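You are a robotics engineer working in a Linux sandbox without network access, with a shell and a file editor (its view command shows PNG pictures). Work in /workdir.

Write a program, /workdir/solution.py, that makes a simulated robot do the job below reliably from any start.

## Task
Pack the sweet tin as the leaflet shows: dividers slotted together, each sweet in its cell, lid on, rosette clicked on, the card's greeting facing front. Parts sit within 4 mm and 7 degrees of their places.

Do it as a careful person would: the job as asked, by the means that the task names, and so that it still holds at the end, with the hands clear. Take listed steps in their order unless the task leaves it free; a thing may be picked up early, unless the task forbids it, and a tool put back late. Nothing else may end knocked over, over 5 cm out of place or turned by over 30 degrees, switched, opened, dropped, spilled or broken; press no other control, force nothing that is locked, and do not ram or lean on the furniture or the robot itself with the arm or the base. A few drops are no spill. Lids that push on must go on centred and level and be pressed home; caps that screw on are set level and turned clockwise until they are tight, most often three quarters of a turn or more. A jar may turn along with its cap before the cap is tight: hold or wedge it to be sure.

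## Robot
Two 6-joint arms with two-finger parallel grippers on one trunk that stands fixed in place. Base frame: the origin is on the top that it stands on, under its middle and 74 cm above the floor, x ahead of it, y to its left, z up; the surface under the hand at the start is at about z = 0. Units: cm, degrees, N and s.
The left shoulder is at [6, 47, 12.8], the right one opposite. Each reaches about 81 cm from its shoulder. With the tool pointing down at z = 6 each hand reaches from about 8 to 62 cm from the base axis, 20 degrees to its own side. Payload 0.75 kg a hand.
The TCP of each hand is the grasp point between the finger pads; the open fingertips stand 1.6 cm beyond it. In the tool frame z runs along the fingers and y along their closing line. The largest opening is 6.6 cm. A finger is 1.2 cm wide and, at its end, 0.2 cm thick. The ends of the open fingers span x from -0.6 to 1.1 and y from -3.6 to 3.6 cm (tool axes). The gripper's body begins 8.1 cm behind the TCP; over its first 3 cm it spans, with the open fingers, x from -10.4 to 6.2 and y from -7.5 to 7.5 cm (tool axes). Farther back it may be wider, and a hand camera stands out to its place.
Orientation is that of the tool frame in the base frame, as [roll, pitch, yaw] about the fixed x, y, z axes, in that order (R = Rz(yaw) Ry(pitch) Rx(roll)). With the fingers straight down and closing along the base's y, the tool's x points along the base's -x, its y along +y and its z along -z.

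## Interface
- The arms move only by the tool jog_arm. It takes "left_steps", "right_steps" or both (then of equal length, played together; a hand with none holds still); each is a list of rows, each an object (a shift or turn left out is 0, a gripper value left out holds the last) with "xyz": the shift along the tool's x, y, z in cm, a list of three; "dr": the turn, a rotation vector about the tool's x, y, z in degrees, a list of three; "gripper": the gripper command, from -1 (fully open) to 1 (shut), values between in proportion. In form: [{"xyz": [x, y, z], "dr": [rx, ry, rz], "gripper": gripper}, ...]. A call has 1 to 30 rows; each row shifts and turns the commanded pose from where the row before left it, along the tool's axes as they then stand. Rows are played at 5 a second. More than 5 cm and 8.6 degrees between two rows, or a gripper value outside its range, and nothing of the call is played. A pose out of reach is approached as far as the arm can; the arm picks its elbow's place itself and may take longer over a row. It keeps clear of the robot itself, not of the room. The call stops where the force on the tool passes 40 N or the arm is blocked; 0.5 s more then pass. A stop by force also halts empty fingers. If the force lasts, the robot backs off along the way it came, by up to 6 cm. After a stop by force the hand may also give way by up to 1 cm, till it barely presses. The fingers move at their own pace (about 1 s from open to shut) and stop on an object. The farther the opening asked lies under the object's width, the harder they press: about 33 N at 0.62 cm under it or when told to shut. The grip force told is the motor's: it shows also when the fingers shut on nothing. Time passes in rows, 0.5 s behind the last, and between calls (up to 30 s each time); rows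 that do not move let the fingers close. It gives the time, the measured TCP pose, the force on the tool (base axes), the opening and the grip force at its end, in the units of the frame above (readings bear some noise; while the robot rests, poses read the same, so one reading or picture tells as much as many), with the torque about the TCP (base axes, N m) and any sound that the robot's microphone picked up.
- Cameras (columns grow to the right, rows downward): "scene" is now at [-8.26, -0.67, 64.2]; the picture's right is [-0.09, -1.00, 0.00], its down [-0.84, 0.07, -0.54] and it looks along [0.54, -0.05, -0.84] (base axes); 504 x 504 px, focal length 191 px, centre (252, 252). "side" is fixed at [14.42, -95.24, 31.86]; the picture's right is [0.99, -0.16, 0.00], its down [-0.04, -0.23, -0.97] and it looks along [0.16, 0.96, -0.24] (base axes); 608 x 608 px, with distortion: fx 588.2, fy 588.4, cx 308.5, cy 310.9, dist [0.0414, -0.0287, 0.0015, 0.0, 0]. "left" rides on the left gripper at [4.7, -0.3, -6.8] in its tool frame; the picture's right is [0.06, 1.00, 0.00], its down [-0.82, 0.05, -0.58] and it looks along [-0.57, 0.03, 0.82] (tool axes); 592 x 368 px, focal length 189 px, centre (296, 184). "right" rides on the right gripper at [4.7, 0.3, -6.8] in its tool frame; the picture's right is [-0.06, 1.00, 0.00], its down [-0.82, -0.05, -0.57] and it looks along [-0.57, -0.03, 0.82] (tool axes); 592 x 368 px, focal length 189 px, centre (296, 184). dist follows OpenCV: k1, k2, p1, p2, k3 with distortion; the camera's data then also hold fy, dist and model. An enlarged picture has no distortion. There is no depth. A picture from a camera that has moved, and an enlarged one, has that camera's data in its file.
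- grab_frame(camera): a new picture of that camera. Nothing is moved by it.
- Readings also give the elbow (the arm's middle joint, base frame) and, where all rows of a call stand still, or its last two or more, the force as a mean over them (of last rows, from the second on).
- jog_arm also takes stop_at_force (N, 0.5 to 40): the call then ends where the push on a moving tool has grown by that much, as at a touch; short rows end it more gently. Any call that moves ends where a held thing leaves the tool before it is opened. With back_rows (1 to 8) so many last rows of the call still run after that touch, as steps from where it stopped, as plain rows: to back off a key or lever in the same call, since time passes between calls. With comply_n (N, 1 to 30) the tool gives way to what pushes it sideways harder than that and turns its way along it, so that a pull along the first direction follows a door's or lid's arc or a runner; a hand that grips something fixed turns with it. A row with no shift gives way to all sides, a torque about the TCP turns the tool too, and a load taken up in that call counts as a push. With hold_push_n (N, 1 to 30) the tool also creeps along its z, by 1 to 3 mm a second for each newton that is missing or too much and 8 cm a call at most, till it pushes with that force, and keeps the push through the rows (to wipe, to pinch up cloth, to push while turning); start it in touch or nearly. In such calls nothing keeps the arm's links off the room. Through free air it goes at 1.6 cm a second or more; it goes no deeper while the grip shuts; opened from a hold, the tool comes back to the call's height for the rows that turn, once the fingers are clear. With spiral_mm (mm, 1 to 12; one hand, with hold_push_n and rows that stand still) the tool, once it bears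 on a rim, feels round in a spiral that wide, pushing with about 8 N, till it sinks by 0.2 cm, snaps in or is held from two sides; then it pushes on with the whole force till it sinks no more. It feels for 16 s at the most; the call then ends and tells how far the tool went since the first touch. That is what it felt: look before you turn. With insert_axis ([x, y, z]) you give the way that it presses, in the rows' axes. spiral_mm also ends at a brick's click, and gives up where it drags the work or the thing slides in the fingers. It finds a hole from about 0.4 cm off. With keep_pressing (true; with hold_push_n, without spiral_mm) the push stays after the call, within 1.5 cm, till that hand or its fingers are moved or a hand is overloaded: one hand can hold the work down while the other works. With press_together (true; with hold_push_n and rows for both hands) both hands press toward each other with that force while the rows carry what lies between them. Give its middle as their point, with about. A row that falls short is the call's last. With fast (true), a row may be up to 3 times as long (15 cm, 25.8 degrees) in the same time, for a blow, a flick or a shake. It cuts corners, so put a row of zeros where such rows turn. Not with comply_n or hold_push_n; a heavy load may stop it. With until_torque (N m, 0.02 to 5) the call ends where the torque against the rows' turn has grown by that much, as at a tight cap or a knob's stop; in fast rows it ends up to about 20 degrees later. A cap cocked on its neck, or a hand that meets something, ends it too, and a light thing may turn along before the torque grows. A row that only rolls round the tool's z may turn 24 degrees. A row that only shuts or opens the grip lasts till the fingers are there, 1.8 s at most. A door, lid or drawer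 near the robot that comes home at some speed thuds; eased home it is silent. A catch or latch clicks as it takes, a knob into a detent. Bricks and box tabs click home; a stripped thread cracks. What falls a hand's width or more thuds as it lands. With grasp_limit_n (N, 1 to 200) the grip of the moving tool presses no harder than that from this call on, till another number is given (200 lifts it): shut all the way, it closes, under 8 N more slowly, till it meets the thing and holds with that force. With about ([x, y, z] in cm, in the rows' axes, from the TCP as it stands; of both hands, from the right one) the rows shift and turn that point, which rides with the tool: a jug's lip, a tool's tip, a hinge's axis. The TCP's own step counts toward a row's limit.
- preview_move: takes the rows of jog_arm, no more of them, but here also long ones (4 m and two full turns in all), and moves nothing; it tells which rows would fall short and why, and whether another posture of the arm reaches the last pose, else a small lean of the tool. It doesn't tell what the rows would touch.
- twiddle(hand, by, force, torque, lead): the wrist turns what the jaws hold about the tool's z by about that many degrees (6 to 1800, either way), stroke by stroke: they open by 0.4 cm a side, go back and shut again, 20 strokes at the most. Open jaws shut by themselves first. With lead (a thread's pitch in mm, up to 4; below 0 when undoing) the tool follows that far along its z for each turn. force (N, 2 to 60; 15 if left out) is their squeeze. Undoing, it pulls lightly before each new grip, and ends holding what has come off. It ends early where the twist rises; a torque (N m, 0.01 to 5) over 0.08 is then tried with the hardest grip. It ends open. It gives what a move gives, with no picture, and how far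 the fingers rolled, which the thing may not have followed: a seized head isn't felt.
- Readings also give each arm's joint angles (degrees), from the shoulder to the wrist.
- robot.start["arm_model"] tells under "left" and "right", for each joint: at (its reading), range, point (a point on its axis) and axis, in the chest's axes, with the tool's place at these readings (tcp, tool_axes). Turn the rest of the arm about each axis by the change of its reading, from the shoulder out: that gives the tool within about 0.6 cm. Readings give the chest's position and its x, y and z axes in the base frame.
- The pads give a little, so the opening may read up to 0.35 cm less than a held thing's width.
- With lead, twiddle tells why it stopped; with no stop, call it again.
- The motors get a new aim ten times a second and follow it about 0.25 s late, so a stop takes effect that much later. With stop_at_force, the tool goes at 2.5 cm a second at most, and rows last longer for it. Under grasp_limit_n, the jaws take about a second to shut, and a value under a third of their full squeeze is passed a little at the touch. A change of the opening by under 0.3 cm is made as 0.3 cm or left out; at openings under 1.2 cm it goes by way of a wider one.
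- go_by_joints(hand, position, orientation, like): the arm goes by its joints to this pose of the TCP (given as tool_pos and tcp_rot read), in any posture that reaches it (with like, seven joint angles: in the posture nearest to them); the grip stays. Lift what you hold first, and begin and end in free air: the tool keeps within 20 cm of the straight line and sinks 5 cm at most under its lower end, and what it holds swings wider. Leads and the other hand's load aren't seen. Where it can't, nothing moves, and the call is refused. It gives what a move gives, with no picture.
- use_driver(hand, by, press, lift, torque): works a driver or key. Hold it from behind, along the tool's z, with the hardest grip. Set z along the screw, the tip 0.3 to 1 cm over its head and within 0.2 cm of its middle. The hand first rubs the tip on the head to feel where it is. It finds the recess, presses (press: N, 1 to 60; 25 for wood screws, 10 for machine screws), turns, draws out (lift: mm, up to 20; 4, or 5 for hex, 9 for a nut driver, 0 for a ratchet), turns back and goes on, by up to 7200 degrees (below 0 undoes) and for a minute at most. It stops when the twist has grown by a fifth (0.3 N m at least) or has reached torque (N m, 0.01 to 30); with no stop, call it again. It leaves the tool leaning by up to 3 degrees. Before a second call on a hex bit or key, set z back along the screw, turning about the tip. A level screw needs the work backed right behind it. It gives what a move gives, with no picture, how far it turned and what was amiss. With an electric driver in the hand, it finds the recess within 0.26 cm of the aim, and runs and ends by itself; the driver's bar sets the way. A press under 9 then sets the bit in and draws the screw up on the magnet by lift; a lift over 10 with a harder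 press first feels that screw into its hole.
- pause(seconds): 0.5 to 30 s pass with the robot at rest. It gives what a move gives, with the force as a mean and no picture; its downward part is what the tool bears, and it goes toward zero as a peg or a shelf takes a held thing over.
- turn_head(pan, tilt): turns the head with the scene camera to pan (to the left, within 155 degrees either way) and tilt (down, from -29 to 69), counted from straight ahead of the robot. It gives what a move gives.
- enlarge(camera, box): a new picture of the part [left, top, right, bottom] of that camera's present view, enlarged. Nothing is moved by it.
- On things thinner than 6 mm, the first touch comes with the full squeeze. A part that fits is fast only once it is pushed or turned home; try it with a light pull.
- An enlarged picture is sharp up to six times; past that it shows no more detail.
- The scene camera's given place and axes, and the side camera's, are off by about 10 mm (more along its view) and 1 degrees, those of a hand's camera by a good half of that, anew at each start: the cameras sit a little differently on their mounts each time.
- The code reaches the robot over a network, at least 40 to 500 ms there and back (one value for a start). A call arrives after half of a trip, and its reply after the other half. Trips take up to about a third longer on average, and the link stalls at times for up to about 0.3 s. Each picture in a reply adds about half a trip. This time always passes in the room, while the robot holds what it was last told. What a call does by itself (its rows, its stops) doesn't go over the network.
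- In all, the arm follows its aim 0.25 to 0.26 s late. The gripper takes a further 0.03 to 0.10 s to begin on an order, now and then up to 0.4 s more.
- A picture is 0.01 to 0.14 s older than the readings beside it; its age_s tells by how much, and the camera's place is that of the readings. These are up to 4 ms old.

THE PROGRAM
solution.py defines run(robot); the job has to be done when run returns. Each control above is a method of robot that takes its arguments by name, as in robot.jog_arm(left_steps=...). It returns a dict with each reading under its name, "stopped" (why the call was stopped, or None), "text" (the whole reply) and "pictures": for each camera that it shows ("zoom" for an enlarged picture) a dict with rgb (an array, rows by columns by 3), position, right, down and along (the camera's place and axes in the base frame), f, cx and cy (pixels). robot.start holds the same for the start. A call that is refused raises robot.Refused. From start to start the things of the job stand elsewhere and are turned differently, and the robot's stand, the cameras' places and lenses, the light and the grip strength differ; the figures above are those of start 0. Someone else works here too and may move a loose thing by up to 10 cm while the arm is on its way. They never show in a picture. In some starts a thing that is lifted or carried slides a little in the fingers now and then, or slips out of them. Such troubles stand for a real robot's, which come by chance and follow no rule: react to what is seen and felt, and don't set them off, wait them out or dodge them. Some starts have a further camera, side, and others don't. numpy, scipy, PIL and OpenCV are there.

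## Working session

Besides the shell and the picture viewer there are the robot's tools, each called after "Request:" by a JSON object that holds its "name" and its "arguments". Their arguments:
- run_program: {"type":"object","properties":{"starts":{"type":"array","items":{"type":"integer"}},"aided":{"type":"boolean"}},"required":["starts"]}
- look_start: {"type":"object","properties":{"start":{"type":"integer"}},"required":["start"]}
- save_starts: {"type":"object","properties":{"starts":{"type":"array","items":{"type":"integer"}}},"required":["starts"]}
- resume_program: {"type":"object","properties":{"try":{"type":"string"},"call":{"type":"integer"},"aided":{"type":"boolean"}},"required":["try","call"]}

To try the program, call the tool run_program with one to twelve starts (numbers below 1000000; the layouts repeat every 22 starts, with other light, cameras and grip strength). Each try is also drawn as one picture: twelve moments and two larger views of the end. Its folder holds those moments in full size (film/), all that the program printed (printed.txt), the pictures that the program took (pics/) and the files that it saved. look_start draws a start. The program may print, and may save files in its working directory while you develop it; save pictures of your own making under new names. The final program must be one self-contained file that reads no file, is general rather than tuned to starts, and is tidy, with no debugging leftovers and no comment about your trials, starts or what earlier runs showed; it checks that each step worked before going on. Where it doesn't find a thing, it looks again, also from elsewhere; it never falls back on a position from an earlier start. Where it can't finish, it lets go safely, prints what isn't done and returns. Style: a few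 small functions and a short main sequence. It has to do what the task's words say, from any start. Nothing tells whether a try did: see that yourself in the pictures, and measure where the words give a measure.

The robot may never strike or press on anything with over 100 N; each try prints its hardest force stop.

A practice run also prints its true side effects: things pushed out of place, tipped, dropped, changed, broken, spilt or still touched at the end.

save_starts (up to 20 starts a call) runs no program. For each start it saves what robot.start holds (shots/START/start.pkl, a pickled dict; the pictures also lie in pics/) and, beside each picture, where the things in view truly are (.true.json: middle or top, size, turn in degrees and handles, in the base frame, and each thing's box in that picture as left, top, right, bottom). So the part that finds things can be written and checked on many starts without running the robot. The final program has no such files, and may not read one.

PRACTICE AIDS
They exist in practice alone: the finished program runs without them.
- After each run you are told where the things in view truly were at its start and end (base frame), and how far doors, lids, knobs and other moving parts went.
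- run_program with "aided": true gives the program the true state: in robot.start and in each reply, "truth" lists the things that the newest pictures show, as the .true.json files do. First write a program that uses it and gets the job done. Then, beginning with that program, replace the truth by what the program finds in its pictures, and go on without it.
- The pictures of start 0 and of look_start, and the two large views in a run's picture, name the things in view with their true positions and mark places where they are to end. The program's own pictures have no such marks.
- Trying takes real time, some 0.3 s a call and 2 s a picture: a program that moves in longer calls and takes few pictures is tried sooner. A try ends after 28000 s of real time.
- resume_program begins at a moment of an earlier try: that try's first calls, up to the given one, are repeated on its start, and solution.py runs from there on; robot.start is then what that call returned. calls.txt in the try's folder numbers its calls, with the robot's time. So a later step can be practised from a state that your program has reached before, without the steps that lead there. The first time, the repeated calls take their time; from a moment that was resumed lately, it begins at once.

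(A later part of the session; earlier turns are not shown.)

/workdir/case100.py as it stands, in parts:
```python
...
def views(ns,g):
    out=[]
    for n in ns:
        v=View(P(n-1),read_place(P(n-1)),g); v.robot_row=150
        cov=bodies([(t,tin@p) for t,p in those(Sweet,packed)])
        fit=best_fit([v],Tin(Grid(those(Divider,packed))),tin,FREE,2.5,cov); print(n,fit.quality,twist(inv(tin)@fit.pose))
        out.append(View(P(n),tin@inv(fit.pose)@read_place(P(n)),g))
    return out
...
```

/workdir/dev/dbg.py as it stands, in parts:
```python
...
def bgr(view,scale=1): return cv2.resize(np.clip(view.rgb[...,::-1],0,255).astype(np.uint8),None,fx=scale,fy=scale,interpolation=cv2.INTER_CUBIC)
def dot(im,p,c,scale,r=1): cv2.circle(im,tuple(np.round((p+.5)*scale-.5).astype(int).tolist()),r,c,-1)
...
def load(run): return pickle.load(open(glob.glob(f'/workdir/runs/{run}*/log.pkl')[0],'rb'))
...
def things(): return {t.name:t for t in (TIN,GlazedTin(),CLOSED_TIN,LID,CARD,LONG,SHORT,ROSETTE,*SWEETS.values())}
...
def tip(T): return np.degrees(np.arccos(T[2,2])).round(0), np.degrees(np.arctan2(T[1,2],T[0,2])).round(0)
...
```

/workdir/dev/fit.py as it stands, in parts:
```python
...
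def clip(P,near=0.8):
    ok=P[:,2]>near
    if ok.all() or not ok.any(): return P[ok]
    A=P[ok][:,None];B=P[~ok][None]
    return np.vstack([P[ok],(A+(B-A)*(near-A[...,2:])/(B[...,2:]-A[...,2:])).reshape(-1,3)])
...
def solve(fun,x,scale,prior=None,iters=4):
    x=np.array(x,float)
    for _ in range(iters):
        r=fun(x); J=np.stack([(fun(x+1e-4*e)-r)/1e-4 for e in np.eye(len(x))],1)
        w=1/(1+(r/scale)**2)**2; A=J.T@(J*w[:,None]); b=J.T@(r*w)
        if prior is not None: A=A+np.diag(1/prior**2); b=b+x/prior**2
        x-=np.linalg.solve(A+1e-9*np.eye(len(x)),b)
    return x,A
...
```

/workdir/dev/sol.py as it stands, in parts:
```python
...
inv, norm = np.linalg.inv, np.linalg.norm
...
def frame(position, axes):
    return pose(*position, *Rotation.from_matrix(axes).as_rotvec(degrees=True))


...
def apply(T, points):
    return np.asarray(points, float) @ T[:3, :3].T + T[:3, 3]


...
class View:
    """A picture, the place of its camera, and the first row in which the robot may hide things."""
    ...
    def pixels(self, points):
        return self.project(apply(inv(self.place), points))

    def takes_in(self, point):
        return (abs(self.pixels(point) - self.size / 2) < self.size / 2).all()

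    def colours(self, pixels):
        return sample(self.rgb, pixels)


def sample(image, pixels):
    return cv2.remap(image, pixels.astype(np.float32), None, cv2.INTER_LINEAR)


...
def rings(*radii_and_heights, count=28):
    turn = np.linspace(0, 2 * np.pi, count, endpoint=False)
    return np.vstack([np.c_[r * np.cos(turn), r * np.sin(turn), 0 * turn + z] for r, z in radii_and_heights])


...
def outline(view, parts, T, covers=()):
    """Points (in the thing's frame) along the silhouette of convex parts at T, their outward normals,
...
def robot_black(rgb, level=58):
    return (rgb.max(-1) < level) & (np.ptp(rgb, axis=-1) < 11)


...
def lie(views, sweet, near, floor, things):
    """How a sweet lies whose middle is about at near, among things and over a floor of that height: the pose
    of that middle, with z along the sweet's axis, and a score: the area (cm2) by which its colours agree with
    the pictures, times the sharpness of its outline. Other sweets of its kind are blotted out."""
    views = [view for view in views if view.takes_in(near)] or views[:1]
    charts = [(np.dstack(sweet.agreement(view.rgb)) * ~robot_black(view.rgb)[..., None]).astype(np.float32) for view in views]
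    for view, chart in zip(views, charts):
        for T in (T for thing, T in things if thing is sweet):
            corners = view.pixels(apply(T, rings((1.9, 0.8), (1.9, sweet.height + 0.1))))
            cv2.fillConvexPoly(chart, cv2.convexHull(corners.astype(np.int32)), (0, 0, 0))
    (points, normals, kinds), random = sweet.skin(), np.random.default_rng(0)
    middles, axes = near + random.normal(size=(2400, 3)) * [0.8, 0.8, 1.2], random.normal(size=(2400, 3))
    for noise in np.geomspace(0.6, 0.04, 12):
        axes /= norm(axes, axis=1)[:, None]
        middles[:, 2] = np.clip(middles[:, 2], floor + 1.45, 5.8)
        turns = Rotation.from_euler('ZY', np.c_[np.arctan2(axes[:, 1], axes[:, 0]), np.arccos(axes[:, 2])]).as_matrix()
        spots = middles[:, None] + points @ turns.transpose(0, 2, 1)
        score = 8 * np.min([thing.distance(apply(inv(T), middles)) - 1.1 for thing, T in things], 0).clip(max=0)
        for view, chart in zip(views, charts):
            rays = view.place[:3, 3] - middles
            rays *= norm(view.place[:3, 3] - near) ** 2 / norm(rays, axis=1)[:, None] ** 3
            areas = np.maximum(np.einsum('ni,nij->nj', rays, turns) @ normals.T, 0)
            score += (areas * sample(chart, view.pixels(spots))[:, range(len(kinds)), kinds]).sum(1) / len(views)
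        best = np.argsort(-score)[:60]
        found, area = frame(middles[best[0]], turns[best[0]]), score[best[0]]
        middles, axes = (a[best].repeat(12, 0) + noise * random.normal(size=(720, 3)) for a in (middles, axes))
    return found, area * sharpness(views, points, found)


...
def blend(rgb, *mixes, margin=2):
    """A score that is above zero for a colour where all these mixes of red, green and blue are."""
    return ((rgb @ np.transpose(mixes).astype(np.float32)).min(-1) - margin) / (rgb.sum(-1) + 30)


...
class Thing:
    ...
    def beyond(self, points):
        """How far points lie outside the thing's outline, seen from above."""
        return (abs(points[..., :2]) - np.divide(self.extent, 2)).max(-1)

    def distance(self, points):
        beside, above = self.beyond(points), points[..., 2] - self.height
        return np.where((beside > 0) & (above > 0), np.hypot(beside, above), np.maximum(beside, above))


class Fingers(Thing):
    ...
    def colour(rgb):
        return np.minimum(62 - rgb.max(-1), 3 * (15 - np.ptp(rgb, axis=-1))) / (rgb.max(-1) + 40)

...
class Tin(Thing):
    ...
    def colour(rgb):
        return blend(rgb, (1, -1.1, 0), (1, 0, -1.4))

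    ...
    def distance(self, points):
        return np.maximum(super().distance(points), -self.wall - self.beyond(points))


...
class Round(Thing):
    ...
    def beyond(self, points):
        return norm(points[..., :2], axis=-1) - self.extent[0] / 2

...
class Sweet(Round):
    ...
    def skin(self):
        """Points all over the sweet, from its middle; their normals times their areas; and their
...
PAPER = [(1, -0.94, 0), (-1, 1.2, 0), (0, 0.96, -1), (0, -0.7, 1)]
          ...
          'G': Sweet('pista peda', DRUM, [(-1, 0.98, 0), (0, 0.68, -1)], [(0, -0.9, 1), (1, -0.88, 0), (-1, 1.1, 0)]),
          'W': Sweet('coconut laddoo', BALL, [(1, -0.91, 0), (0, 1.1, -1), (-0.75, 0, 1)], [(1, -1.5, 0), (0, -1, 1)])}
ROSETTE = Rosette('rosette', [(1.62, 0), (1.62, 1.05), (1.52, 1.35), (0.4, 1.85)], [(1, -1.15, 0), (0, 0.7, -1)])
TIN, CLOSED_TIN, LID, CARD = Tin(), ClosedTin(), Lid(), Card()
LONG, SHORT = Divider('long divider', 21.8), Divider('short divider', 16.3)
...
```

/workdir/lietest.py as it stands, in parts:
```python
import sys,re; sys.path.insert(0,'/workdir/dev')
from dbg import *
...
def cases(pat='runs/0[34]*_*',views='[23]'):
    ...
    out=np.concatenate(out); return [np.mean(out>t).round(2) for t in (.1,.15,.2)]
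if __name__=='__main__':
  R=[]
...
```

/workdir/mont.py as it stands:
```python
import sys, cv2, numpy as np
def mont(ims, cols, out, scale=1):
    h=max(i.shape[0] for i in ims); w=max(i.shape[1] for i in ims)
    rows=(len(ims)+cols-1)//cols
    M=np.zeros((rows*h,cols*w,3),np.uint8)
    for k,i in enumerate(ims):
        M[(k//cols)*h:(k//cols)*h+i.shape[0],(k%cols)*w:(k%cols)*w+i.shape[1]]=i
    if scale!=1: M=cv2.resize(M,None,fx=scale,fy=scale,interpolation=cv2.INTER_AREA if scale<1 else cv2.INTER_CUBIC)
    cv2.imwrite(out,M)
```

View /workdir/v/a.png

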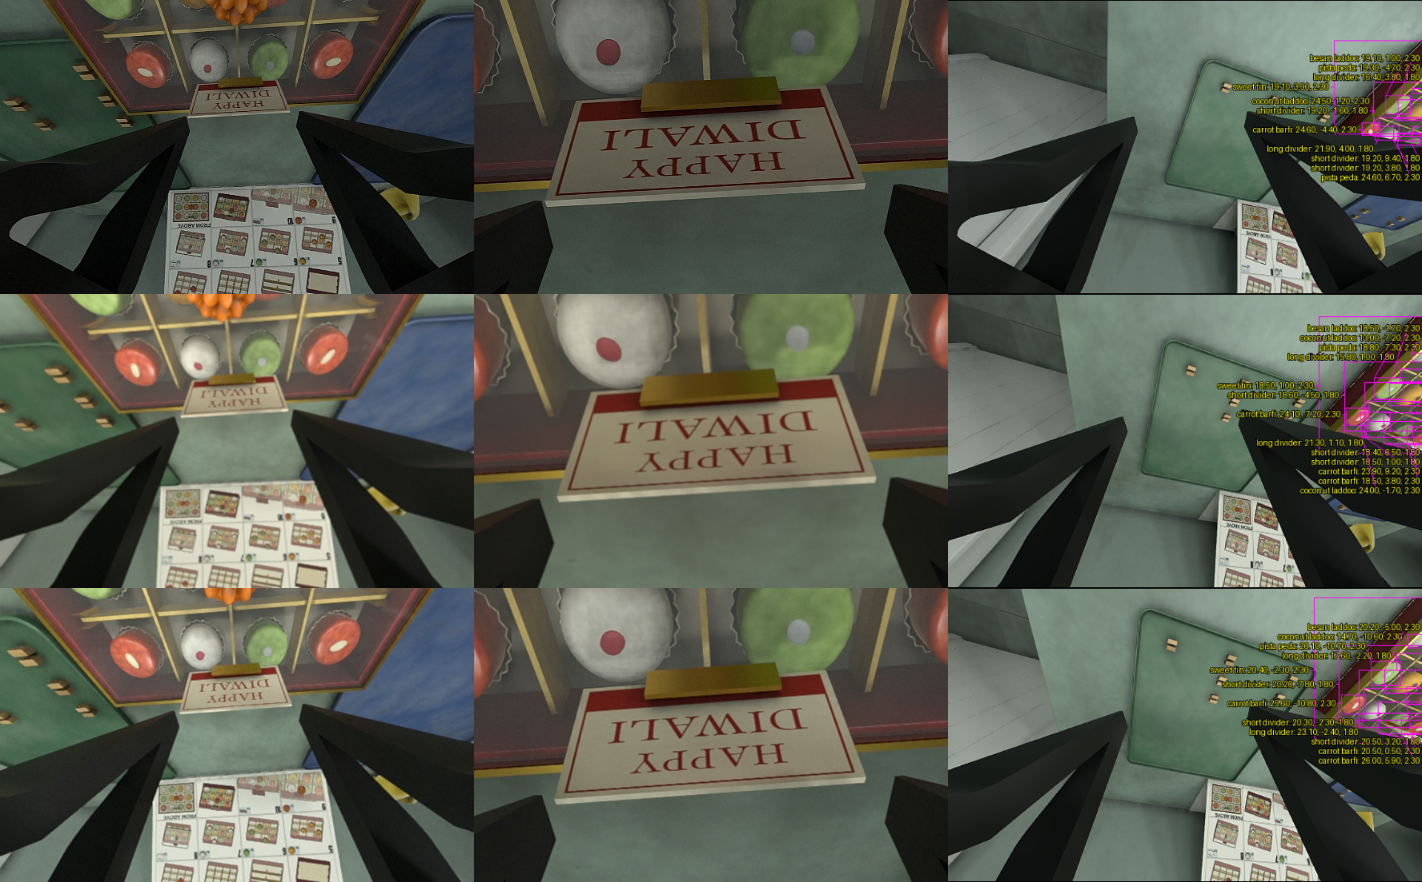

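```bash
cd /workdir; cat > lie2.py <<'E'
import sys; sys.path.insert(0,'/workdir/dev')
from dbg import *
from lietest import cases
def allcases():
    if os.path.exists('/tmp/cases.pkl'): 
        C=pickle.load(open('/tmp/cases.pkl','rb'))
    else:
        C=[]
        pk=lambda V:[(v.rgb.round().clip(0,255).astype(np.uint8),v.f,v.centre,v.place) for v in V]
        for run,k,V,th,L,near,T,s in cases():
            C.append((run[1:3]+'_'+run[9:]+'#'+k,pk(V),th.name,near,[(t.name,P) for t,P in T]))
        import case100 as c
        g=np.array([1,1,.97]); T=[('tin',c.tin)]+[(t.name,c.tin@p) for t,p in c.packed]
        for ns in ((895,899,903),(908,912,916),(922,926,930),(1297,1301,1305)):
            V=c.views(ns,g); 
            A=sum(np.eye(3)-np.outer(v.place[:3,2],v.place[:3,2]) for v in V)
            rays=[(v.place[:3,3],v.place[:3,:3]@np.r_[(v.size/2-v.centre)/v.f,1]) for v in V]; rays=[(p,d/norm(d)) for p,d in rays]
            near=np.linalg.solve(sum(np.eye(3)-np.outer(d,d) for p,d in rays),sum((np.eye(3)-np.outer(d,d))@p for p,d in rays))
            C.append((f'43_100#{ns[0]}',pk(V),'coconut laddoo',near,T))
        pickle.dump(C,open('/tmp/cases.pkl','wb'))
    Th=things()
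    for tag,V,name,near,T in C:
        yield tag,[View({'rgb':a,'f':f,'cx':c[0]+.5,'cy':c[1]+.5},p) for a,f,c,p in V],Th[name],near,[(Th[n],P) for n,P in T]
def tile(v,th,L,n=150):
    c=v.pixels(L[:3,3]); r=3.2*v.f/norm(L[:3,3]-v.place[:3,3]); h=n/2; M=np.array([[h/r,0,h-c[0]*h/r],[0,h/r,h-c[1]*h/r]])
    im=cv2.warpAffine(bgr(v),M,(n,n),flags=cv2.INTER_AREA)
    for P,col in ((rings((1.52,.1),count=40),(255,0,255)),(rings((1.88,1.4),count=40),(0,255,0)),(rings((.3,th.height)),(0,255,255))):
        for p in v.pixels(apply(L,P-[0,0,th.middle]))@M[:,:2].T+M[:,2]: dot(im,p,col,1,0)
    return im
def floor_of(T,near): return .6*(TIN.beyond(apply(inv(T[0][1]),near))<0)
if __name__=='__main__':
    ims=[]
    for i,(tag,V,th,near,T) in enumerate(allcases()):
        L,s=lie(V,th,near,floor_of(T,near),T)
        class X(type(th)): pass
        import copy
        T2=[(copy.copy(t) if t is th else t,P) for t,P in T]
        M,t=lie(V,th,near,floor_of(T,near),T2)
        print(i,tag,th.name[:3],L[:3,3].round(1),'%d %.1f | noblot %d %.1f moved %.1f'%(tip(L)[0],s,tip(M)[0],t,norm((L-M)[:3,3])),flush=True)
        if th.name[:3]=='coc':
            row=[tile(v,th,M) for v in V]; cv2.putText(row[0],f'{i} {t:.1f}',(3,14),0,.5,(0,255,255)); ims+=row+[row[0]*0]*(3-len(row))
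    mont(ims,9,'v/a.png')
E
time python lie2.py
```

```text
895 0.6425892590466306 [ 1.42  0.26  0.12  4.29 -1.9   0.62]
899 0.692888736705544 [ 1.45  0.03  0.75  3.16 -1.56 -0.02]
903 0.7328246390236628 [ 1.74 -0.22  0.67  2.21 -3.86  0.42]
908 0.8620774597691176 [ 0.13  0.65 -0.46 -0.43 -0.48  1.76]
912 0.6377495813389852 [-1.07  0.07 -0.57 -0.33 -0.37  2.11]
916 0.6970101338811767 [-0.44 -1.04 -0.6   0.38 -0.01  1.2 ]
922 0.7691672589003411 [-0.28  0.39 -0.45 -1.16  0.18  0.69]
926 0.7477623399681347 [-1.   -0.35 -0.21 -2.23 -0.71  1.46]
930 0.649232820008569 [-0.59 -1.16 -0.34  2.09  0.45  1.59]
1297 0.9023543330267263 [ 0.16  0.57 -0.45 -0.77 -0.21  1.83]
1301 0.6091774768027708 [-1.11  0.05 -0.56 -0.68 -0.14  2.02]
1305 0.6833567278406817 [-0.43 -1.04 -0.56  0.47 -0.05  1.33]
0 37_46#240 car [23.2 14.   2.7] 29 11.3 | noblot 29 11.3 moved 0.0
1 37_46#339 car [22.3 -0.7  4.8] 1 11.5 | noblot 2 11.6 moved 0.0
2 37_46#585 pis [15.3  7.8  2.6] 96 6.7 | noblot 96 6.7 moved 0.0
3 37_47#179 car [17.9  8.9  2.6] 13 6.7 | noblot 13 6.7 moved 0.0
4 37_57#246 bes [22.5 25.1  2.8] 32 11.1 | noblot 32 11.1 moved 0.0
5 37_57#390 pis [13.5 -4.7  2.6] 98 4.6 | noblot 99 4.6 moved 0.1
6 37_62#181 car [25.2 28.3  2.3] 96 7.5 | noblot 96 7.6 moved 0.1
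7 38_48#212 car [19.4  7.4  2.6] 98 5.2 | noblot 98 5.2 moved 0.0
8 38_48#311 car [39.   6.1  2.1] 97 6.1 | noblot 97 6.1 moved 0.0
9 38_48#354 car [35.3 -2.9  1.9] 100 7.1 | noblot 100 7.1 moved 0.0
10 38_48#470 car [15.1  3.3  2.4] 95 5.7 | noblot 95 5.7 moved 0.0
11 38_48#566 car [38.4  6.6  2.1] 98 7.4 | noblot 98 7.4 moved 0.0
12 38_48#724 bes [22.2 13.2  1.9] 104 7.1 | noblot 104 7.1 moved 0.0
13 38_48#824 bes [24.4 -3.2  2.4] 3 9.7 | noblot 6 9.8 moved 0.1
14 38_53#198 car [12.6  5.5  2.5] 93 3.2 | noblot 93 3.2 moved 0.0
15 38_53#485 car [35.5  3.6  1.9] 96 7.6 | noblot 96 7.6 moved 0.0
16 38_53#749 bes [18.5  7.7  5.2] 26 0.7 | noblot 23 4.7 moved 0.7
17 38_53#819 bes [18.7  7.7  5.2] 32 0.9 | noblot 17 4.9 moved 0.7
18 38_53#855 bes [18.2  7.1  5.3] 30 0.7 | noblot 27 4.1 moved 0.1
19 38_61#189 car [25.  27.5  2.3] 98 6.8 | noblot 98 6.8 moved 0.0
20 38_61#283 car [14.1 -4.2  2.4] 16 9.0 | noblot 16 9.0 moved 0.0
21 38_61#440 pis [13.7  4.1  4.6] 42 9.6 | noblot 42 9.6 moved 0.0
22 38_61#524 coc [24.6  5.2  4.8] 14 4.5 | noblot 14 4.5 moved 0.0
23 38_61#629 car [25.6  8.1  2.4] 9 6.6 | noblot 9 6.6 moved 0.0
24 38_69#189 car [29.  32.1  2.4] 95 7.6 | noblot 95 7.6 moved 0.0
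25 38_69#282 car [19.9  1.8  2.6] 103 5.0 | noblot 103 5.0 moved 0.0
26 38_69#363 car [39.6  6.7  1.9] 96 6.2 | noblot 96 6.2 moved 0.0
27 38_69#561 pis [8.6 5.3 1.9] 79 5.3 | noblot 79 5.3 moved 0.0
28 39_71#186 car [38.9 38.   2.3] 178 4.6 | noblot 178 4.6 moved 0.0
29 39_71#187 car [27.   6.   2.1] 94 0.7 | noblot 94 0.7 moved 0.0
30 39_71#188 car [27.1  6.2  2.1] 99 0.5 | noblot 99 0.5 moved 0.0
31 39_71#238 car [14.7  0.5  2.1] 133 0.6 | noblot 133 0.6 moved 0.0
32 39_71#289 car [14.7  0.4  2. ] 145 1.0 | noblot 145 1.0 moved 0.0
33 39_71#290 car [14.7  1.5  2. ] 177 1.1 | noblot 177 1.1 moved 0.0
34 39_71#335 car [14.7 -5.   2. ] 134 0.7 | noblot 134 0.7 moved 0.0
35 39_71#382 car [27.   0.6  2. ] 94 0.7 | noblot 92 0.8 moved 0.1
36 39_71#428 car [14.6 -4.9  2. ] 135 0.7 | noblot 135 0.7 moved 0.0
37 39_71#615 car [14.8  1.4  2. ] 138 0.7 | noblot 138 0.7 moved 0.0
38 40_71#323 coc [41.8 16.3  2.3] 142 4.5 | noblot 142 4.5 moved 0.0
39 40_71#361 coc [12.  18.5  1.6] 180 3.9 | noblot 180 3.9 moved 0.0
40 40_71#398 coc [18.1 15.4  1.9] 93 5.2 | noblot 93 5.2 moved 0.0
41 40_79#154 car [15.   1.3  2.1] 148 0.8 | noblot 148 0.8 moved 0.0
42 40_79#155 car [26.1  6.9  2.1] 144 0.7 | noblot 144 0.7 moved 0.0
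43 40_79#156 car [14.5 -6.3  2.1] 125 0.9 | noblot 125 0.9 moved 0.0
44 40_79#166 car [ 17.9 -36.3   5.2] 135 0.0 | noblot 135 0.0 moved 0.0
45 40_79#167 car [18.9 39.   5.4] 18 0.0 | noblot 18 0.0 moved 0.0
46 40_79#168 car [ 20.2 -39.2   1.4] 44 0.0 | noblot 44 0.0 moved 0.0
47 40_79#169 car [20.5 -4.9  2.1] 168 1.5 | noblot 168 1.5 moved 0.0
48 40_79#170 car [17.7 46.7  4.7] 133 0.0 | noblot 14 2.3 moved 1.7
49 40_79#171 car [14.5 11.6  2. ] 170 0.6 | noblot 170 0.6 moved 0.0
50 40_79#182 car [26.8 -4.7  2.1] 130 1.0 | noblot 130 1.0 moved 0.0
51 40_79#183 car [27.   1.2  2. ] 114 0.8 | noblot 114 0.8 moved 0.0
52 40_79#184 car [20.1 -6.4  2. ] 126 0.8 | noblot 126 0.8 moved 0.0
53 40_79#185 car [13.9 11.6  2. ] 160 0.5 | noblot 160 0.5 moved 0.0
54 40_79#385 coc [29.2 25.1  2.3] 140 4.3 | noblot 139 4.3 moved 0.1
55 40_79#422 coc [25.3  1.2  2. ] 170 0.7 | noblot 170 0.7 moved 0.0
56 40_79#538 coc [35.7  9.4  1.9] 102 6.7 | noblot 102 6.7 moved 0.0
57 41_97#274 pis [34.4  0.8  1.7] 178 4.5 | noblot 178 4.5 moved 0.0
58 41_97#301 pis [12.6 17.4  1.8] 96 7.7 | noblot 96 7.7 moved 0.0
59 43_100#895 coc [24.8 -0.3  4.1] 176 1.8 | noblot 170 2.8 moved 0.1
60 43_100#908 coc [24.7 -0.4  4.1] 178 1.5 | noblot 152 2.3 moved 0.5
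61 43_100#922 coc [16.4 -8.2  2.1] 159 0.7 | noblot 159 0.7 moved 0.0
62 43_100#1297 coc [24.8 -0.3  4. ] 177 1.8 | noblot 147 2.6 moved 0.5
real	2m31.268s
user	4m3.602s
sys	0m6.727s
```

View /workdir/v/a.png

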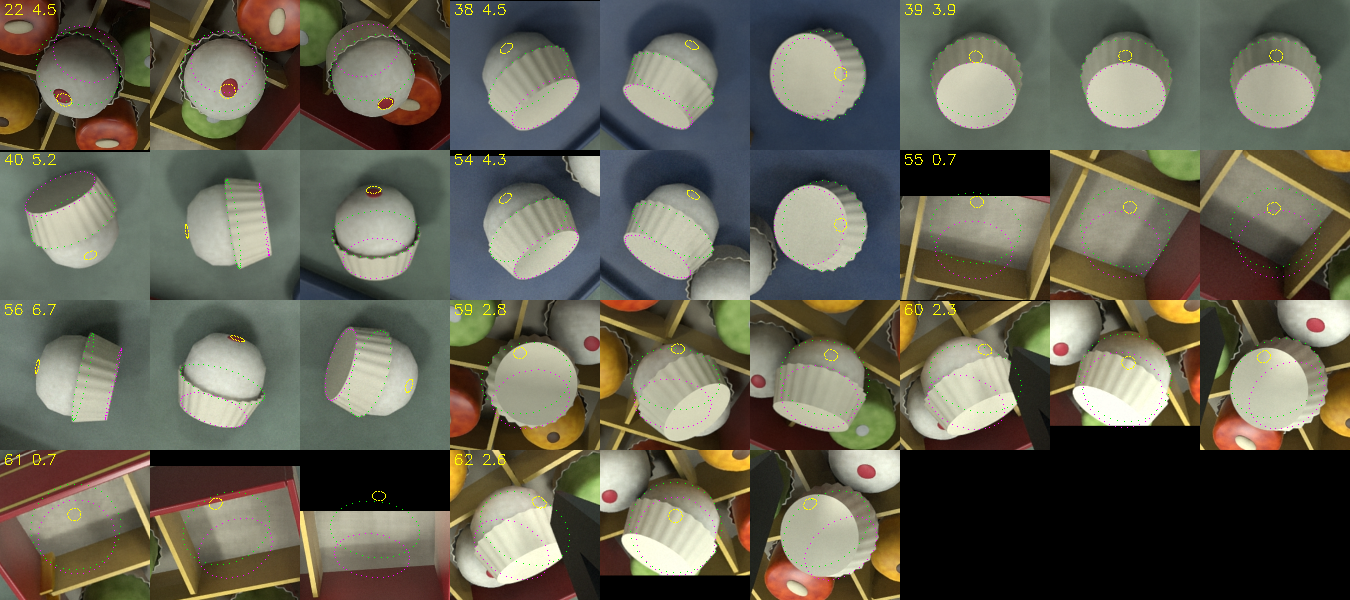

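```bash
cd /workdir; cat > t1.py <<'E'
from lie2 import *
import copy
ims=[]
for i,(tag,V,th,near,T) in enumerate(allcases()):
    if i in (16,48):
        T2=[(copy.copy(t) if t is th else t,P) for t,P in T]; M,t=lie(V,th,near,floor_of(T,near),T2)
        row=[tile(v,th,M,220) for v in V]; ims+=row+[row[0]*0]*(3-len(row)); print([P[:3,3] for t,P in T if t is th])
    if i in (22,38,54,59,60,62,55,61):
        M,t=lie(V,th,near,floor_of(T,near),T)
        for v in V:
            r=cv2.GaussianBlur(v.rgb,(0,0),1.5); q=((r[...,2]/(r[...,0]+1)-.9)*128/.12+128).clip(0,255).astype(np.uint8)
            v.rgb=cv2.applyColorMap(q,cv2.COLORMAP_JET)[...,::-1].astype(np.float32); ims.append(tile(v,th,M,220))
mont(ims,6,'v/a.png')
E
python t1.py
```

```text
[array([18.9 ,  6.87,  0.6 ]), array([19.34, -4.12,  0.6 ])]
[array([14.68, 31.1 ,  0.33]), array([18.49, 49.25,  0.24])]
```

View /workdir/v/a.png

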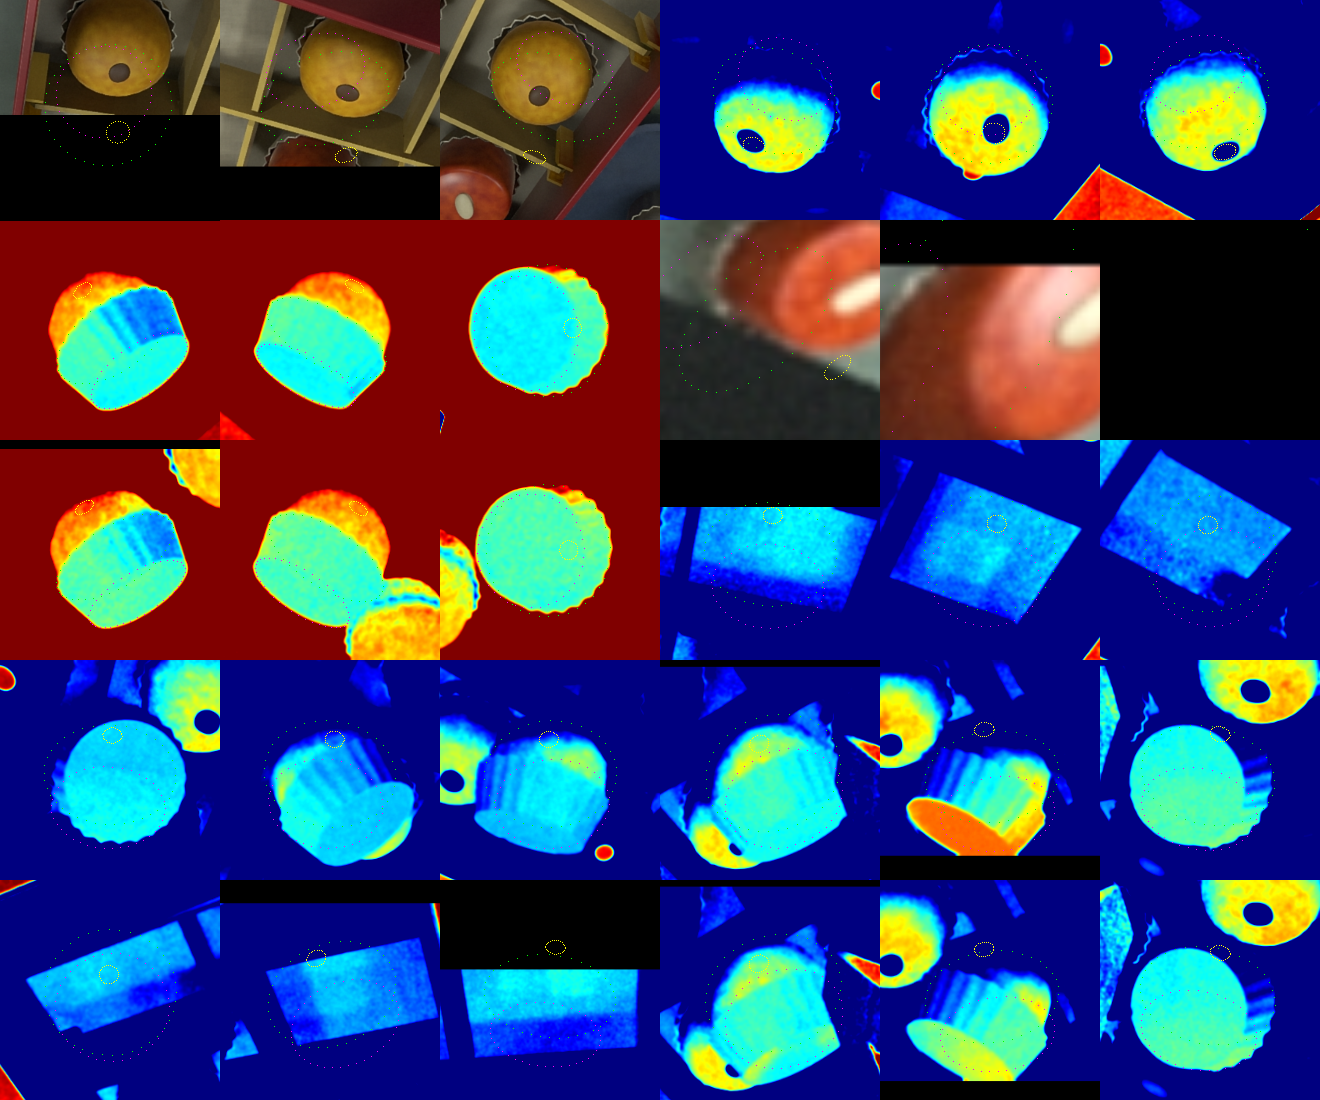

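```bash
cd /workdir; cat > t2.py <<'E'
from lie2 import *
def agreement(self, rgb, soft):
    paper = blend(rgb, *PAPER, margin=0) > 0
    like = self.colour(rgb) > 0
    own = like & ~(paper & (rgb[..., 2] < 0.91 * rgb[..., 0]))
    other = np.where(like | (TIN.colour(rgb) > 0) | (LONG.colour(rgb) > 0), -0.25, -1)
    a=np.where(own, 1, np.where(like,soft[0],other)); c=np.where(paper & ~own, 0.45, np.where(paper,soft[1],np.minimum(other, -0.7)))
    return (a, np.where(blend(rgb, *self.garnish) > 0, 8, -4 * like),c)
def sharp2(views, body, T):
    steps = []
    for view in views:
        points, normals, _ = outline(view, [body], T)
        if not len(points): continue
        cm=view.f / norm((T - view.place)[:3, 3]); across = np.linspace(-0.3, 0.3, 5)[:, None] * cm
        px=view.pixels(apply(T, points))[:, None] + normals[:, None] * across
        rgb = view.colours(px); t=normals[:,None,::-1]*[1,-1]*.15*cm
        along=norm(view.colours(px+t)-view.colours(px-t),axis=-1)[:,1:-1]
        step=norm(rgb[:, 2:] - rgb[:, :-2], axis=-1); level=norm(rgb[:, 1:-1], axis=-1) + 30
        ok=~robot_black(rgb).any(1)
        steps.append(np.c_[(step/level).max(1),((step-along)/level).max(1),((step-2*along)/level).max(1)][ok])
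    s=np.vstack(steps+[np.zeros((1,3))]); return (s>[.15,.12,.1]).mean(0)
def lie3(views, sweet, near, floor, things, blot, soft):
    views = [view for view in views if view.takes_in(near)] or views[:1]
    charts = [(np.dstack(agreement(sweet,view.rgb,soft)) * ~robot_black(view.rgb)[..., None]).astype(np.float32) for view in views]
    for view, chart in zip(views, charts):
        m=np.ones(chart.shape[:2],np.float32)
        for T in (T for thing, T in things if thing is sweet):
            corners = view.pixels(apply(T, rings((1.9, 0.8), (1.9, sweet.height + 0.1))))
            cv2.fillConvexPoly(m, cv2.convexHull(corners.astype(np.int32)), blot)
        chart*=m[...,None]
    (points, normals, kinds), random = sweet.skin(), np.random.default_rng(0)
    middles, axes = near + random.normal(size=(2400, 3)) * [0.8, 0.8, 1.2], random.normal(size=(2400, 3))
    for noise in np.geomspace(0.6, 0.04, 12):
        axes /= norm(axes, axis=1)[:, None]
        middles[:, 2] = np.clip(middles[:, 2], floor + 1.45, 5.8)
        turns = Rotation.from_euler('ZY', np.c_[np.arctan2(axes[:, 1], axes[:, 0]), np.arccos(axes[:, 2])]).as_matrix()
        spots = middles[:, None] + points @ turns.transpose(0, 2, 1)
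        score = 8 * np.min([thing.distance(apply(inv(T), middles)) - 1.1 for thing, T in things], 0).clip(max=0)
        for view, chart in zip(views, charts):
            rays = view.place[:3, 3] - middles
            rays *= norm(view.place[:3, 3] - near) ** 2 / norm(rays, axis=1)[:, None] ** 3
            areas = np.maximum(np.einsum('ni,nij->nj', rays, turns) @ normals.T, 0)
            score += (areas * sample(chart, view.pixels(spots))[:, range(len(kinds)), kinds]).sum(1) / len(views)
        best = np.argsort(-score)[:60]
        found, area = frame(middles[best[0]], turns[best[0]]), score[best[0]]
        middles, axes = (a[best].repeat(12, 0) + noise * random.normal(size=(720, 3)) for a in (middles, axes))
    return found, area , sharp2(views, points, found)
if __name__=='__main__':
  ims=[]
  for i,(tag,V,th,near,T) in enumerate(allcases()):
    if i in (2,5,14,16,17,18,22,25,28,33,38,39,40,47,48,50,54,55,56,59,60,61,62):
        o=''
        for blot,soft in ((0,(-.25,-.7)),(.3,(.3,-.7)),(.3,(.4,0.1))):
            M,a,s=lie3(V,th,near,floor_of(T,near),T,blot,soft); o+=' | %3d %4.1f %s'%(tip(M)[0],a,s)
        print(i,th.name[:3],o,flush=True)
        if th.name[:3]=='coc':
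            row=[tile(v,th,M) for v in V]; cv2.putText(row[0],f'{i} {a:.1f}',(3,14),0,.5,(0,255,255)); ims+=row+[row[0]*0]*(3-len(row))
  mont(ims,9,'v/a.png')
E
python t2.py
```

```text
2 pis  |  96  7.1 [0.94 0.88 0.79] |  96  7.1 [0.94 0.88 0.79] |  96  7.1 [0.94 0.88 0.79]
5 pis  |  98  5.6 [0.81 0.75 0.7 ] | 101  5.6 [0.82 0.73 0.68] | 101  5.6 [0.82 0.73 0.68]
14 car  |  93  3.7 [0.86 0.81 0.75] |  93  3.7 [0.86 0.81 0.75] |  93  3.7 [0.86 0.81 0.75]
16 bes  |  26  1.0 [0.7  0.48 0.36] |  25  2.2 [0.79 0.6  0.46] |  25  2.2 [0.79 0.6  0.46]
17 bes  |  32  1.2 [0.75 0.54 0.4 ] |  29  2.3 [0.79 0.58 0.44] |  29  2.3 [0.79 0.58 0.44]
18 bes  |  30  0.9 [0.8  0.61 0.49] |  33  2.1 [0.8  0.58 0.42] |  33  2.1 [0.8  0.58 0.42]
22 coc  |  14  4.8 [0.94 0.89 0.83] |  22  6.6 [0.99 0.96 0.89] |  22  7.0 [0.99 0.95 0.88]
25 car  | 103  5.2 [0.96 0.9  0.85] | 103  5.2 [0.96 0.9  0.85] | 103  5.2 [0.96 0.9  0.85]
28 car  | 178  4.6 [1.   0.98 0.96] | 178  4.6 [1.   0.98 0.96] | 178  4.6 [1.   0.98 0.96]
33 car  | 177  1.8 [0.6  0.42 0.36] | 177  1.8 [0.6  0.42 0.36] | 177  1.8 [0.6  0.42 0.36]
38 coc  | 142  4.5 [1.   0.99 0.95] | 137  4.5 [1.   0.99 0.97] | 140  4.7 [1.   0.99 0.96]
39 coc  | 180  3.9 [0.99 0.93 0.89] | 174  4.2 [0.99 0.95 0.9 ] | 175  4.3 [0.99 0.94 0.9 ]
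40 coc  |  93  5.4 [0.95 0.91 0.86] |  86  5.9 [0.91 0.89 0.86] |  86  6.0 [0.92 0.89 0.85]
47 car  | 168  2.6 [0.56 0.45 0.35] | 168  2.6 [0.56 0.45 0.35] | 168  2.6 [0.56 0.45 0.35]
48 car  | 133  0.0 [0.57 0.47 0.28] |  32  1.1 [0.58 0.49 0.4 ] |  32  1.1 [0.58 0.49 0.4 ]
50 car  | 130  3.0 [0.34 0.19 0.18] | 130  3.0 [0.34 0.19 0.18] | 130  3.0 [0.34 0.19 0.18]
54 coc  | 140  4.3 [1.   0.98 0.95] | 135  4.4 [1.   0.98 0.95] | 141  4.6 [1.   0.98 0.96]
55 coc  | 170  1.9 [0.39 0.23 0.2 ] | 123  2.4 [0.55 0.4  0.35] | 114  2.6 [0.47 0.33 0.26]
56 coc  | 102  6.8 [0.98 0.97 0.91] |  94  7.2 [0.98 0.95 0.9 ] |  96  7.3 [0.98 0.96 0.93]
59 coc  | 176  2.4 [0.75 0.64 0.54] | 139  3.1 [0.96 0.95 0.9 ] | 119  3.4 [0.95 0.89 0.84]
60 coc  | 178  1.9 [0.79 0.67 0.61] |  49  3.5 [0.91 0.86 0.8 ] |  52  4.0 [0.9  0.86 0.8 ]
61 coc  | 159  1.5 [0.44 0.23 0.17] | 118  1.8 [0.4  0.24 0.18] |  79  2.1 [0.4  0.18 0.13]
62 coc  | 177  2.3 [0.78 0.67 0.59] |  62  3.0 [0.86 0.79 0.69] |  75  3.4 [0.95 0.88 0.79]
```

View /workdir/v/a.png

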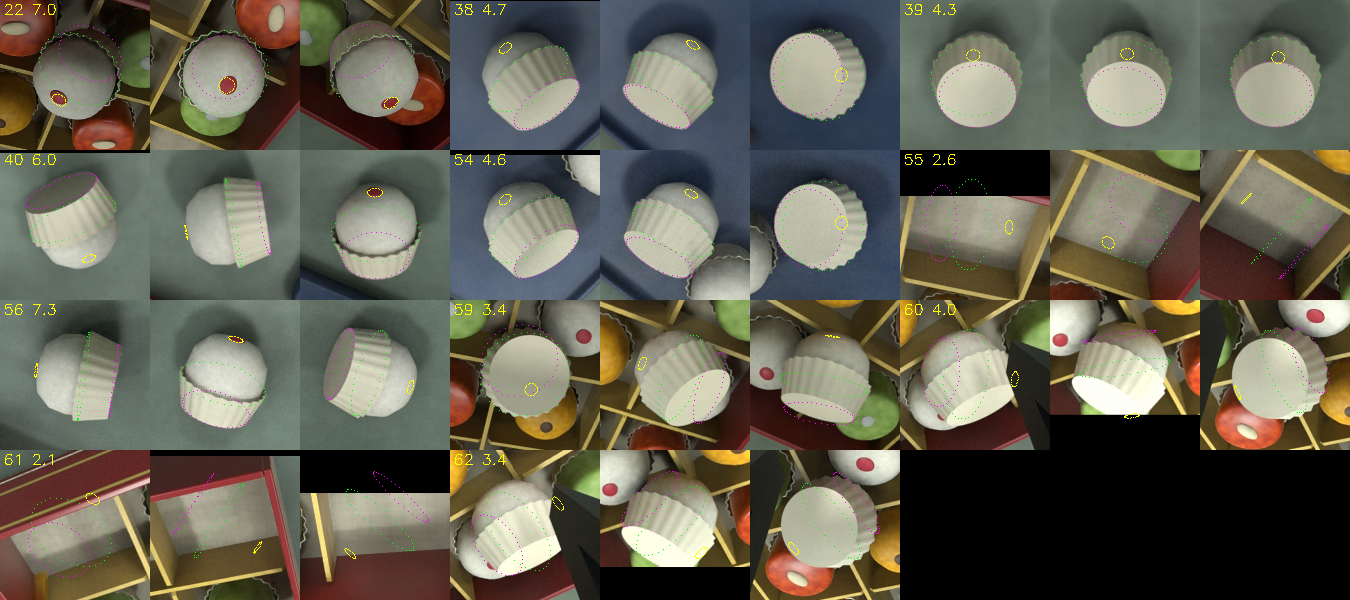

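```bash
cd /workdir; cat > t3.py <<'E'
from t2 import *
def grain(view,cm,eps):
    grey=np.log(cv2.GaussianBlur(view.rgb.mean(-1),(0,0),max(0.04*cm,.7))+20)
    dy,dx=np.gradient(grey*cm); g=cv2.GaussianBlur(np.dstack([dx*dx-dy*dy,2*dx*dy,dx*dx+dy*dy]),(0,0),.1*cm)
    return g[...,:2]/(g[...,2:]+eps)
def lie4(views, sweet, near, floor, things, blot, soft, w, eps):
    views = [view for view in views if view.takes_in(near)] or views[:1]
    charts = [(np.dstack(agreement(sweet,view.rgb,soft)) * ~robot_black(view.rgb)[..., None]).astype(np.float32) for view in views]
    grains=[grain(v,v.f/norm(v.place[:3,3]-near),eps).astype(np.float32) for v in views]
    for view, chart in zip(views, charts):
        m=np.ones(chart.shape[:2],np.float32)
        for T in (T for thing, T in things if thing is sweet):
            corners = view.pixels(apply(T, rings((1.9, 0.8), (1.9, sweet.height + 0.1))))
            cv2.fillConvexPoly(m, cv2.convexHull(corners.astype(np.int32)), blot)
        chart*=m[...,None]
    (points, normals, kinds), random = sweet.skin(), np.random.default_rng(0)
    pl=np.flatnonzero((kinds==2)&(points[:,2]>0.2-sweet.middle)&(points[:,2]<1.25-sweet.middle))
    middles, axes = near + random.normal(size=(2400, 3)) * [0.8, 0.8, 1.2], random.normal(size=(2400, 3))
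    for noise in np.geomspace(0.6, 0.04, 12):
        axes /= norm(axes, axis=1)[:, None]
        middles[:, 2] = np.clip(middles[:, 2], floor + 1.45, 5.8)
        turns = Rotation.from_euler('ZY', np.c_[np.arctan2(axes[:, 1], axes[:, 0]), np.arccos(axes[:, 2])]).as_matrix()
        spots = middles[:, None] + points @ turns.transpose(0, 2, 1)
        score = 8 * np.min([thing.distance(apply(inv(T), middles)) - 1.1 for thing, T in things], 0).clip(max=0); ex=0*score
        for view, chart, G in zip(views, charts,grains):
            rays = view.place[:3, 3] - middles
            rays *= norm(view.place[:3, 3] - near) ** 2 / norm(rays, axis=1)[:, None] ** 3
            areas = np.maximum(np.einsum('ni,nij->nj', rays, turns) @ normals.T, 0)
            px=view.pixels(spots); agree=sample(chart, px)[:, range(len(kinds)), kinds]
            score += (areas * agree).sum(1) / len(views)
            ang=2*np.angle((px[:,pl+16]-px[:,pl])@[1,1j]); g=sample(G,px[:,pl])
            ex-=w*(areas[:,pl]*(agree[:,pl]>0)*(g[...,0]*np.cos(ang)+g[...,1]*np.sin(ang))).sum(1)/len(views)
        score+=ex
        best = np.argsort(-score)[:60]
        found, area, e = frame(middles[best[0]], turns[best[0]]), score[best[0]], ex[best[0]]
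        middles, axes = (a[best].repeat(12, 0) + noise * random.normal(size=(720, 3)) for a in (middles, axes))
    return found, area , e, sharp2(views, points, found)[2]
if __name__=='__main__':
  ims=[]
  for i,(tag,V,th,near,T) in enumerate(allcases()):
    if i in (2,5,14,16,17,22,25,28,33,38,39,40,47,48,50,54,55,56,59,60,61,62):
        o=''
        for blot,soft,w,eps in ((.3,(.3,-.7),1,.05),(.3,(.3,-.3),2,.05),(.3,(.3,-.3),1,.02)):
            M,a,e,s=lie4(V,th,near,floor_of(T,near),T,blot,soft,w,eps); o+=' | %3d %4.1f %4.1f %.2f = %.1f'%(tip(M)[0],a,e,s,a*s)
        print(i,th.name[:3],o,flush=True)
        if th.name[:3]=='coc':
            row=[tile(v,th,M) for v in V]; cv2.putText(row[0],f'{i} {a:.1f}',(3,14),0,.5,(0,255,255)); ims+=row+[row[0]*0]*(3-len(row))
  mont(ims,9,'v/a.png')
E
python t3.py
```

```text
2 pis  |  95  9.0  1.9 0.83 = 7.4 |  97 11.1  4.3 0.83 = 9.1 |  99  9.3  2.1 0.81 = 7.5
5 pis  |  91  6.9  1.3 0.70 = 4.9 | 100  8.1  2.6 0.69 = 5.6 |  87  7.0  1.4 0.69 = 4.8
14 car  |  96  4.7  1.0 0.77 = 3.6 |  97  5.7  2.1 0.72 = 4.1 |  93  4.8  1.1 0.76 = 3.6
16 bes  |  25  2.2  0.2 0.49 = 1.1 |  24  2.5  0.4 0.42 = 1.1 |  24  2.2  0.3 0.44 = 1.0
17 bes  |  19  2.3  0.3 0.50 = 1.2 |  31  2.5  0.3 0.56 = 1.4 |  34  2.4  0.1 0.49 = 1.2
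22 coc  |  23  6.7 -0.0 0.90 = 6.0 |  22  6.7  0.0 0.90 = 6.0 |  19  6.7  0.0 0.89 = 6.0
25 car  | 101  6.1  1.0 0.83 = 5.1 | 102  7.2  2.0 0.85 = 6.1 |  99  6.3  1.1 0.83 = 5.2
28 car  | 172  5.0  0.4 0.97 = 4.8 | 177  5.4  0.7 0.95 = 5.1 | 176  5.0  0.4 0.90 = 4.6
33 car  | 158  2.0  0.2 0.31 = 0.6 | 165  2.2  0.7 0.37 = 0.8 | 168  2.1  0.3 0.34 = 0.7
38 coc  | 135  6.0  1.5 0.97 = 5.8 | 136  7.5  3.1 0.96 = 7.2 | 135  6.2  1.7 0.95 = 5.9
39 coc  | 121  4.8  0.9 0.87 = 4.2 | 117  5.8  1.9 0.84 = 4.8 | 123  4.8  0.9 0.86 = 4.2
40 coc  |  92  7.0  1.2 0.86 = 6.1 |  92  8.3  2.4 0.86 = 7.1 |  93  7.2  1.3 0.85 = 6.1
47 car  | 143  2.8  0.4 0.26 = 0.7 | 143  3.8  1.6 0.11 = 0.4 | 144  3.2  0.9 0.13 = 0.4
48 car  |  38  1.1  0.1 0.41 = 0.5 |  40  1.2  0.2 0.36 = 0.4 |  35  1.1  0.1 0.37 = 0.4
50 car  | 159  3.2  0.7 0.23 = 0.8 | 158  3.9  1.4 0.19 = 0.7 | 159  3.3  0.8 0.16 = 0.5
54 coc  | 138  5.7  1.4 0.98 = 5.6 | 137  7.2  2.9 0.96 = 6.9 | 136  6.0  1.6 0.98 = 5.9
55 coc  | 130  2.9  0.6 0.31 = 0.9 |  80  3.6  1.6 0.21 = 0.7 | 105  2.9  0.6 0.28 = 0.8
56 coc  | 101  9.1  1.9 0.90 = 8.2 |  97 11.0  3.8 0.94 = 10.4 |  99  9.2  2.1 0.95 = 8.7
59 coc  | 149  4.4  1.3 0.87 = 3.8 | 118  5.1  2.6 0.73 = 3.8 | 148  4.5  1.5 0.85 = 3.8
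60 coc  |  63  4.0  0.8 0.75 = 3.0 |  68  5.1  2.1 0.69 = 3.5 |  61  4.2  0.9 0.66 = 2.7
61 coc  |  84  2.4  0.8 0.25 = 0.6 |  89  3.3  1.9 0.21 = 0.7 |  87  2.5  1.0 0.24 = 0.6
62 coc  | 146  4.1  1.5 0.84 = 3.5 | 147  6.0  3.2 0.87 = 5.2 | 147  4.5  1.7 0.81 = 3.7
```

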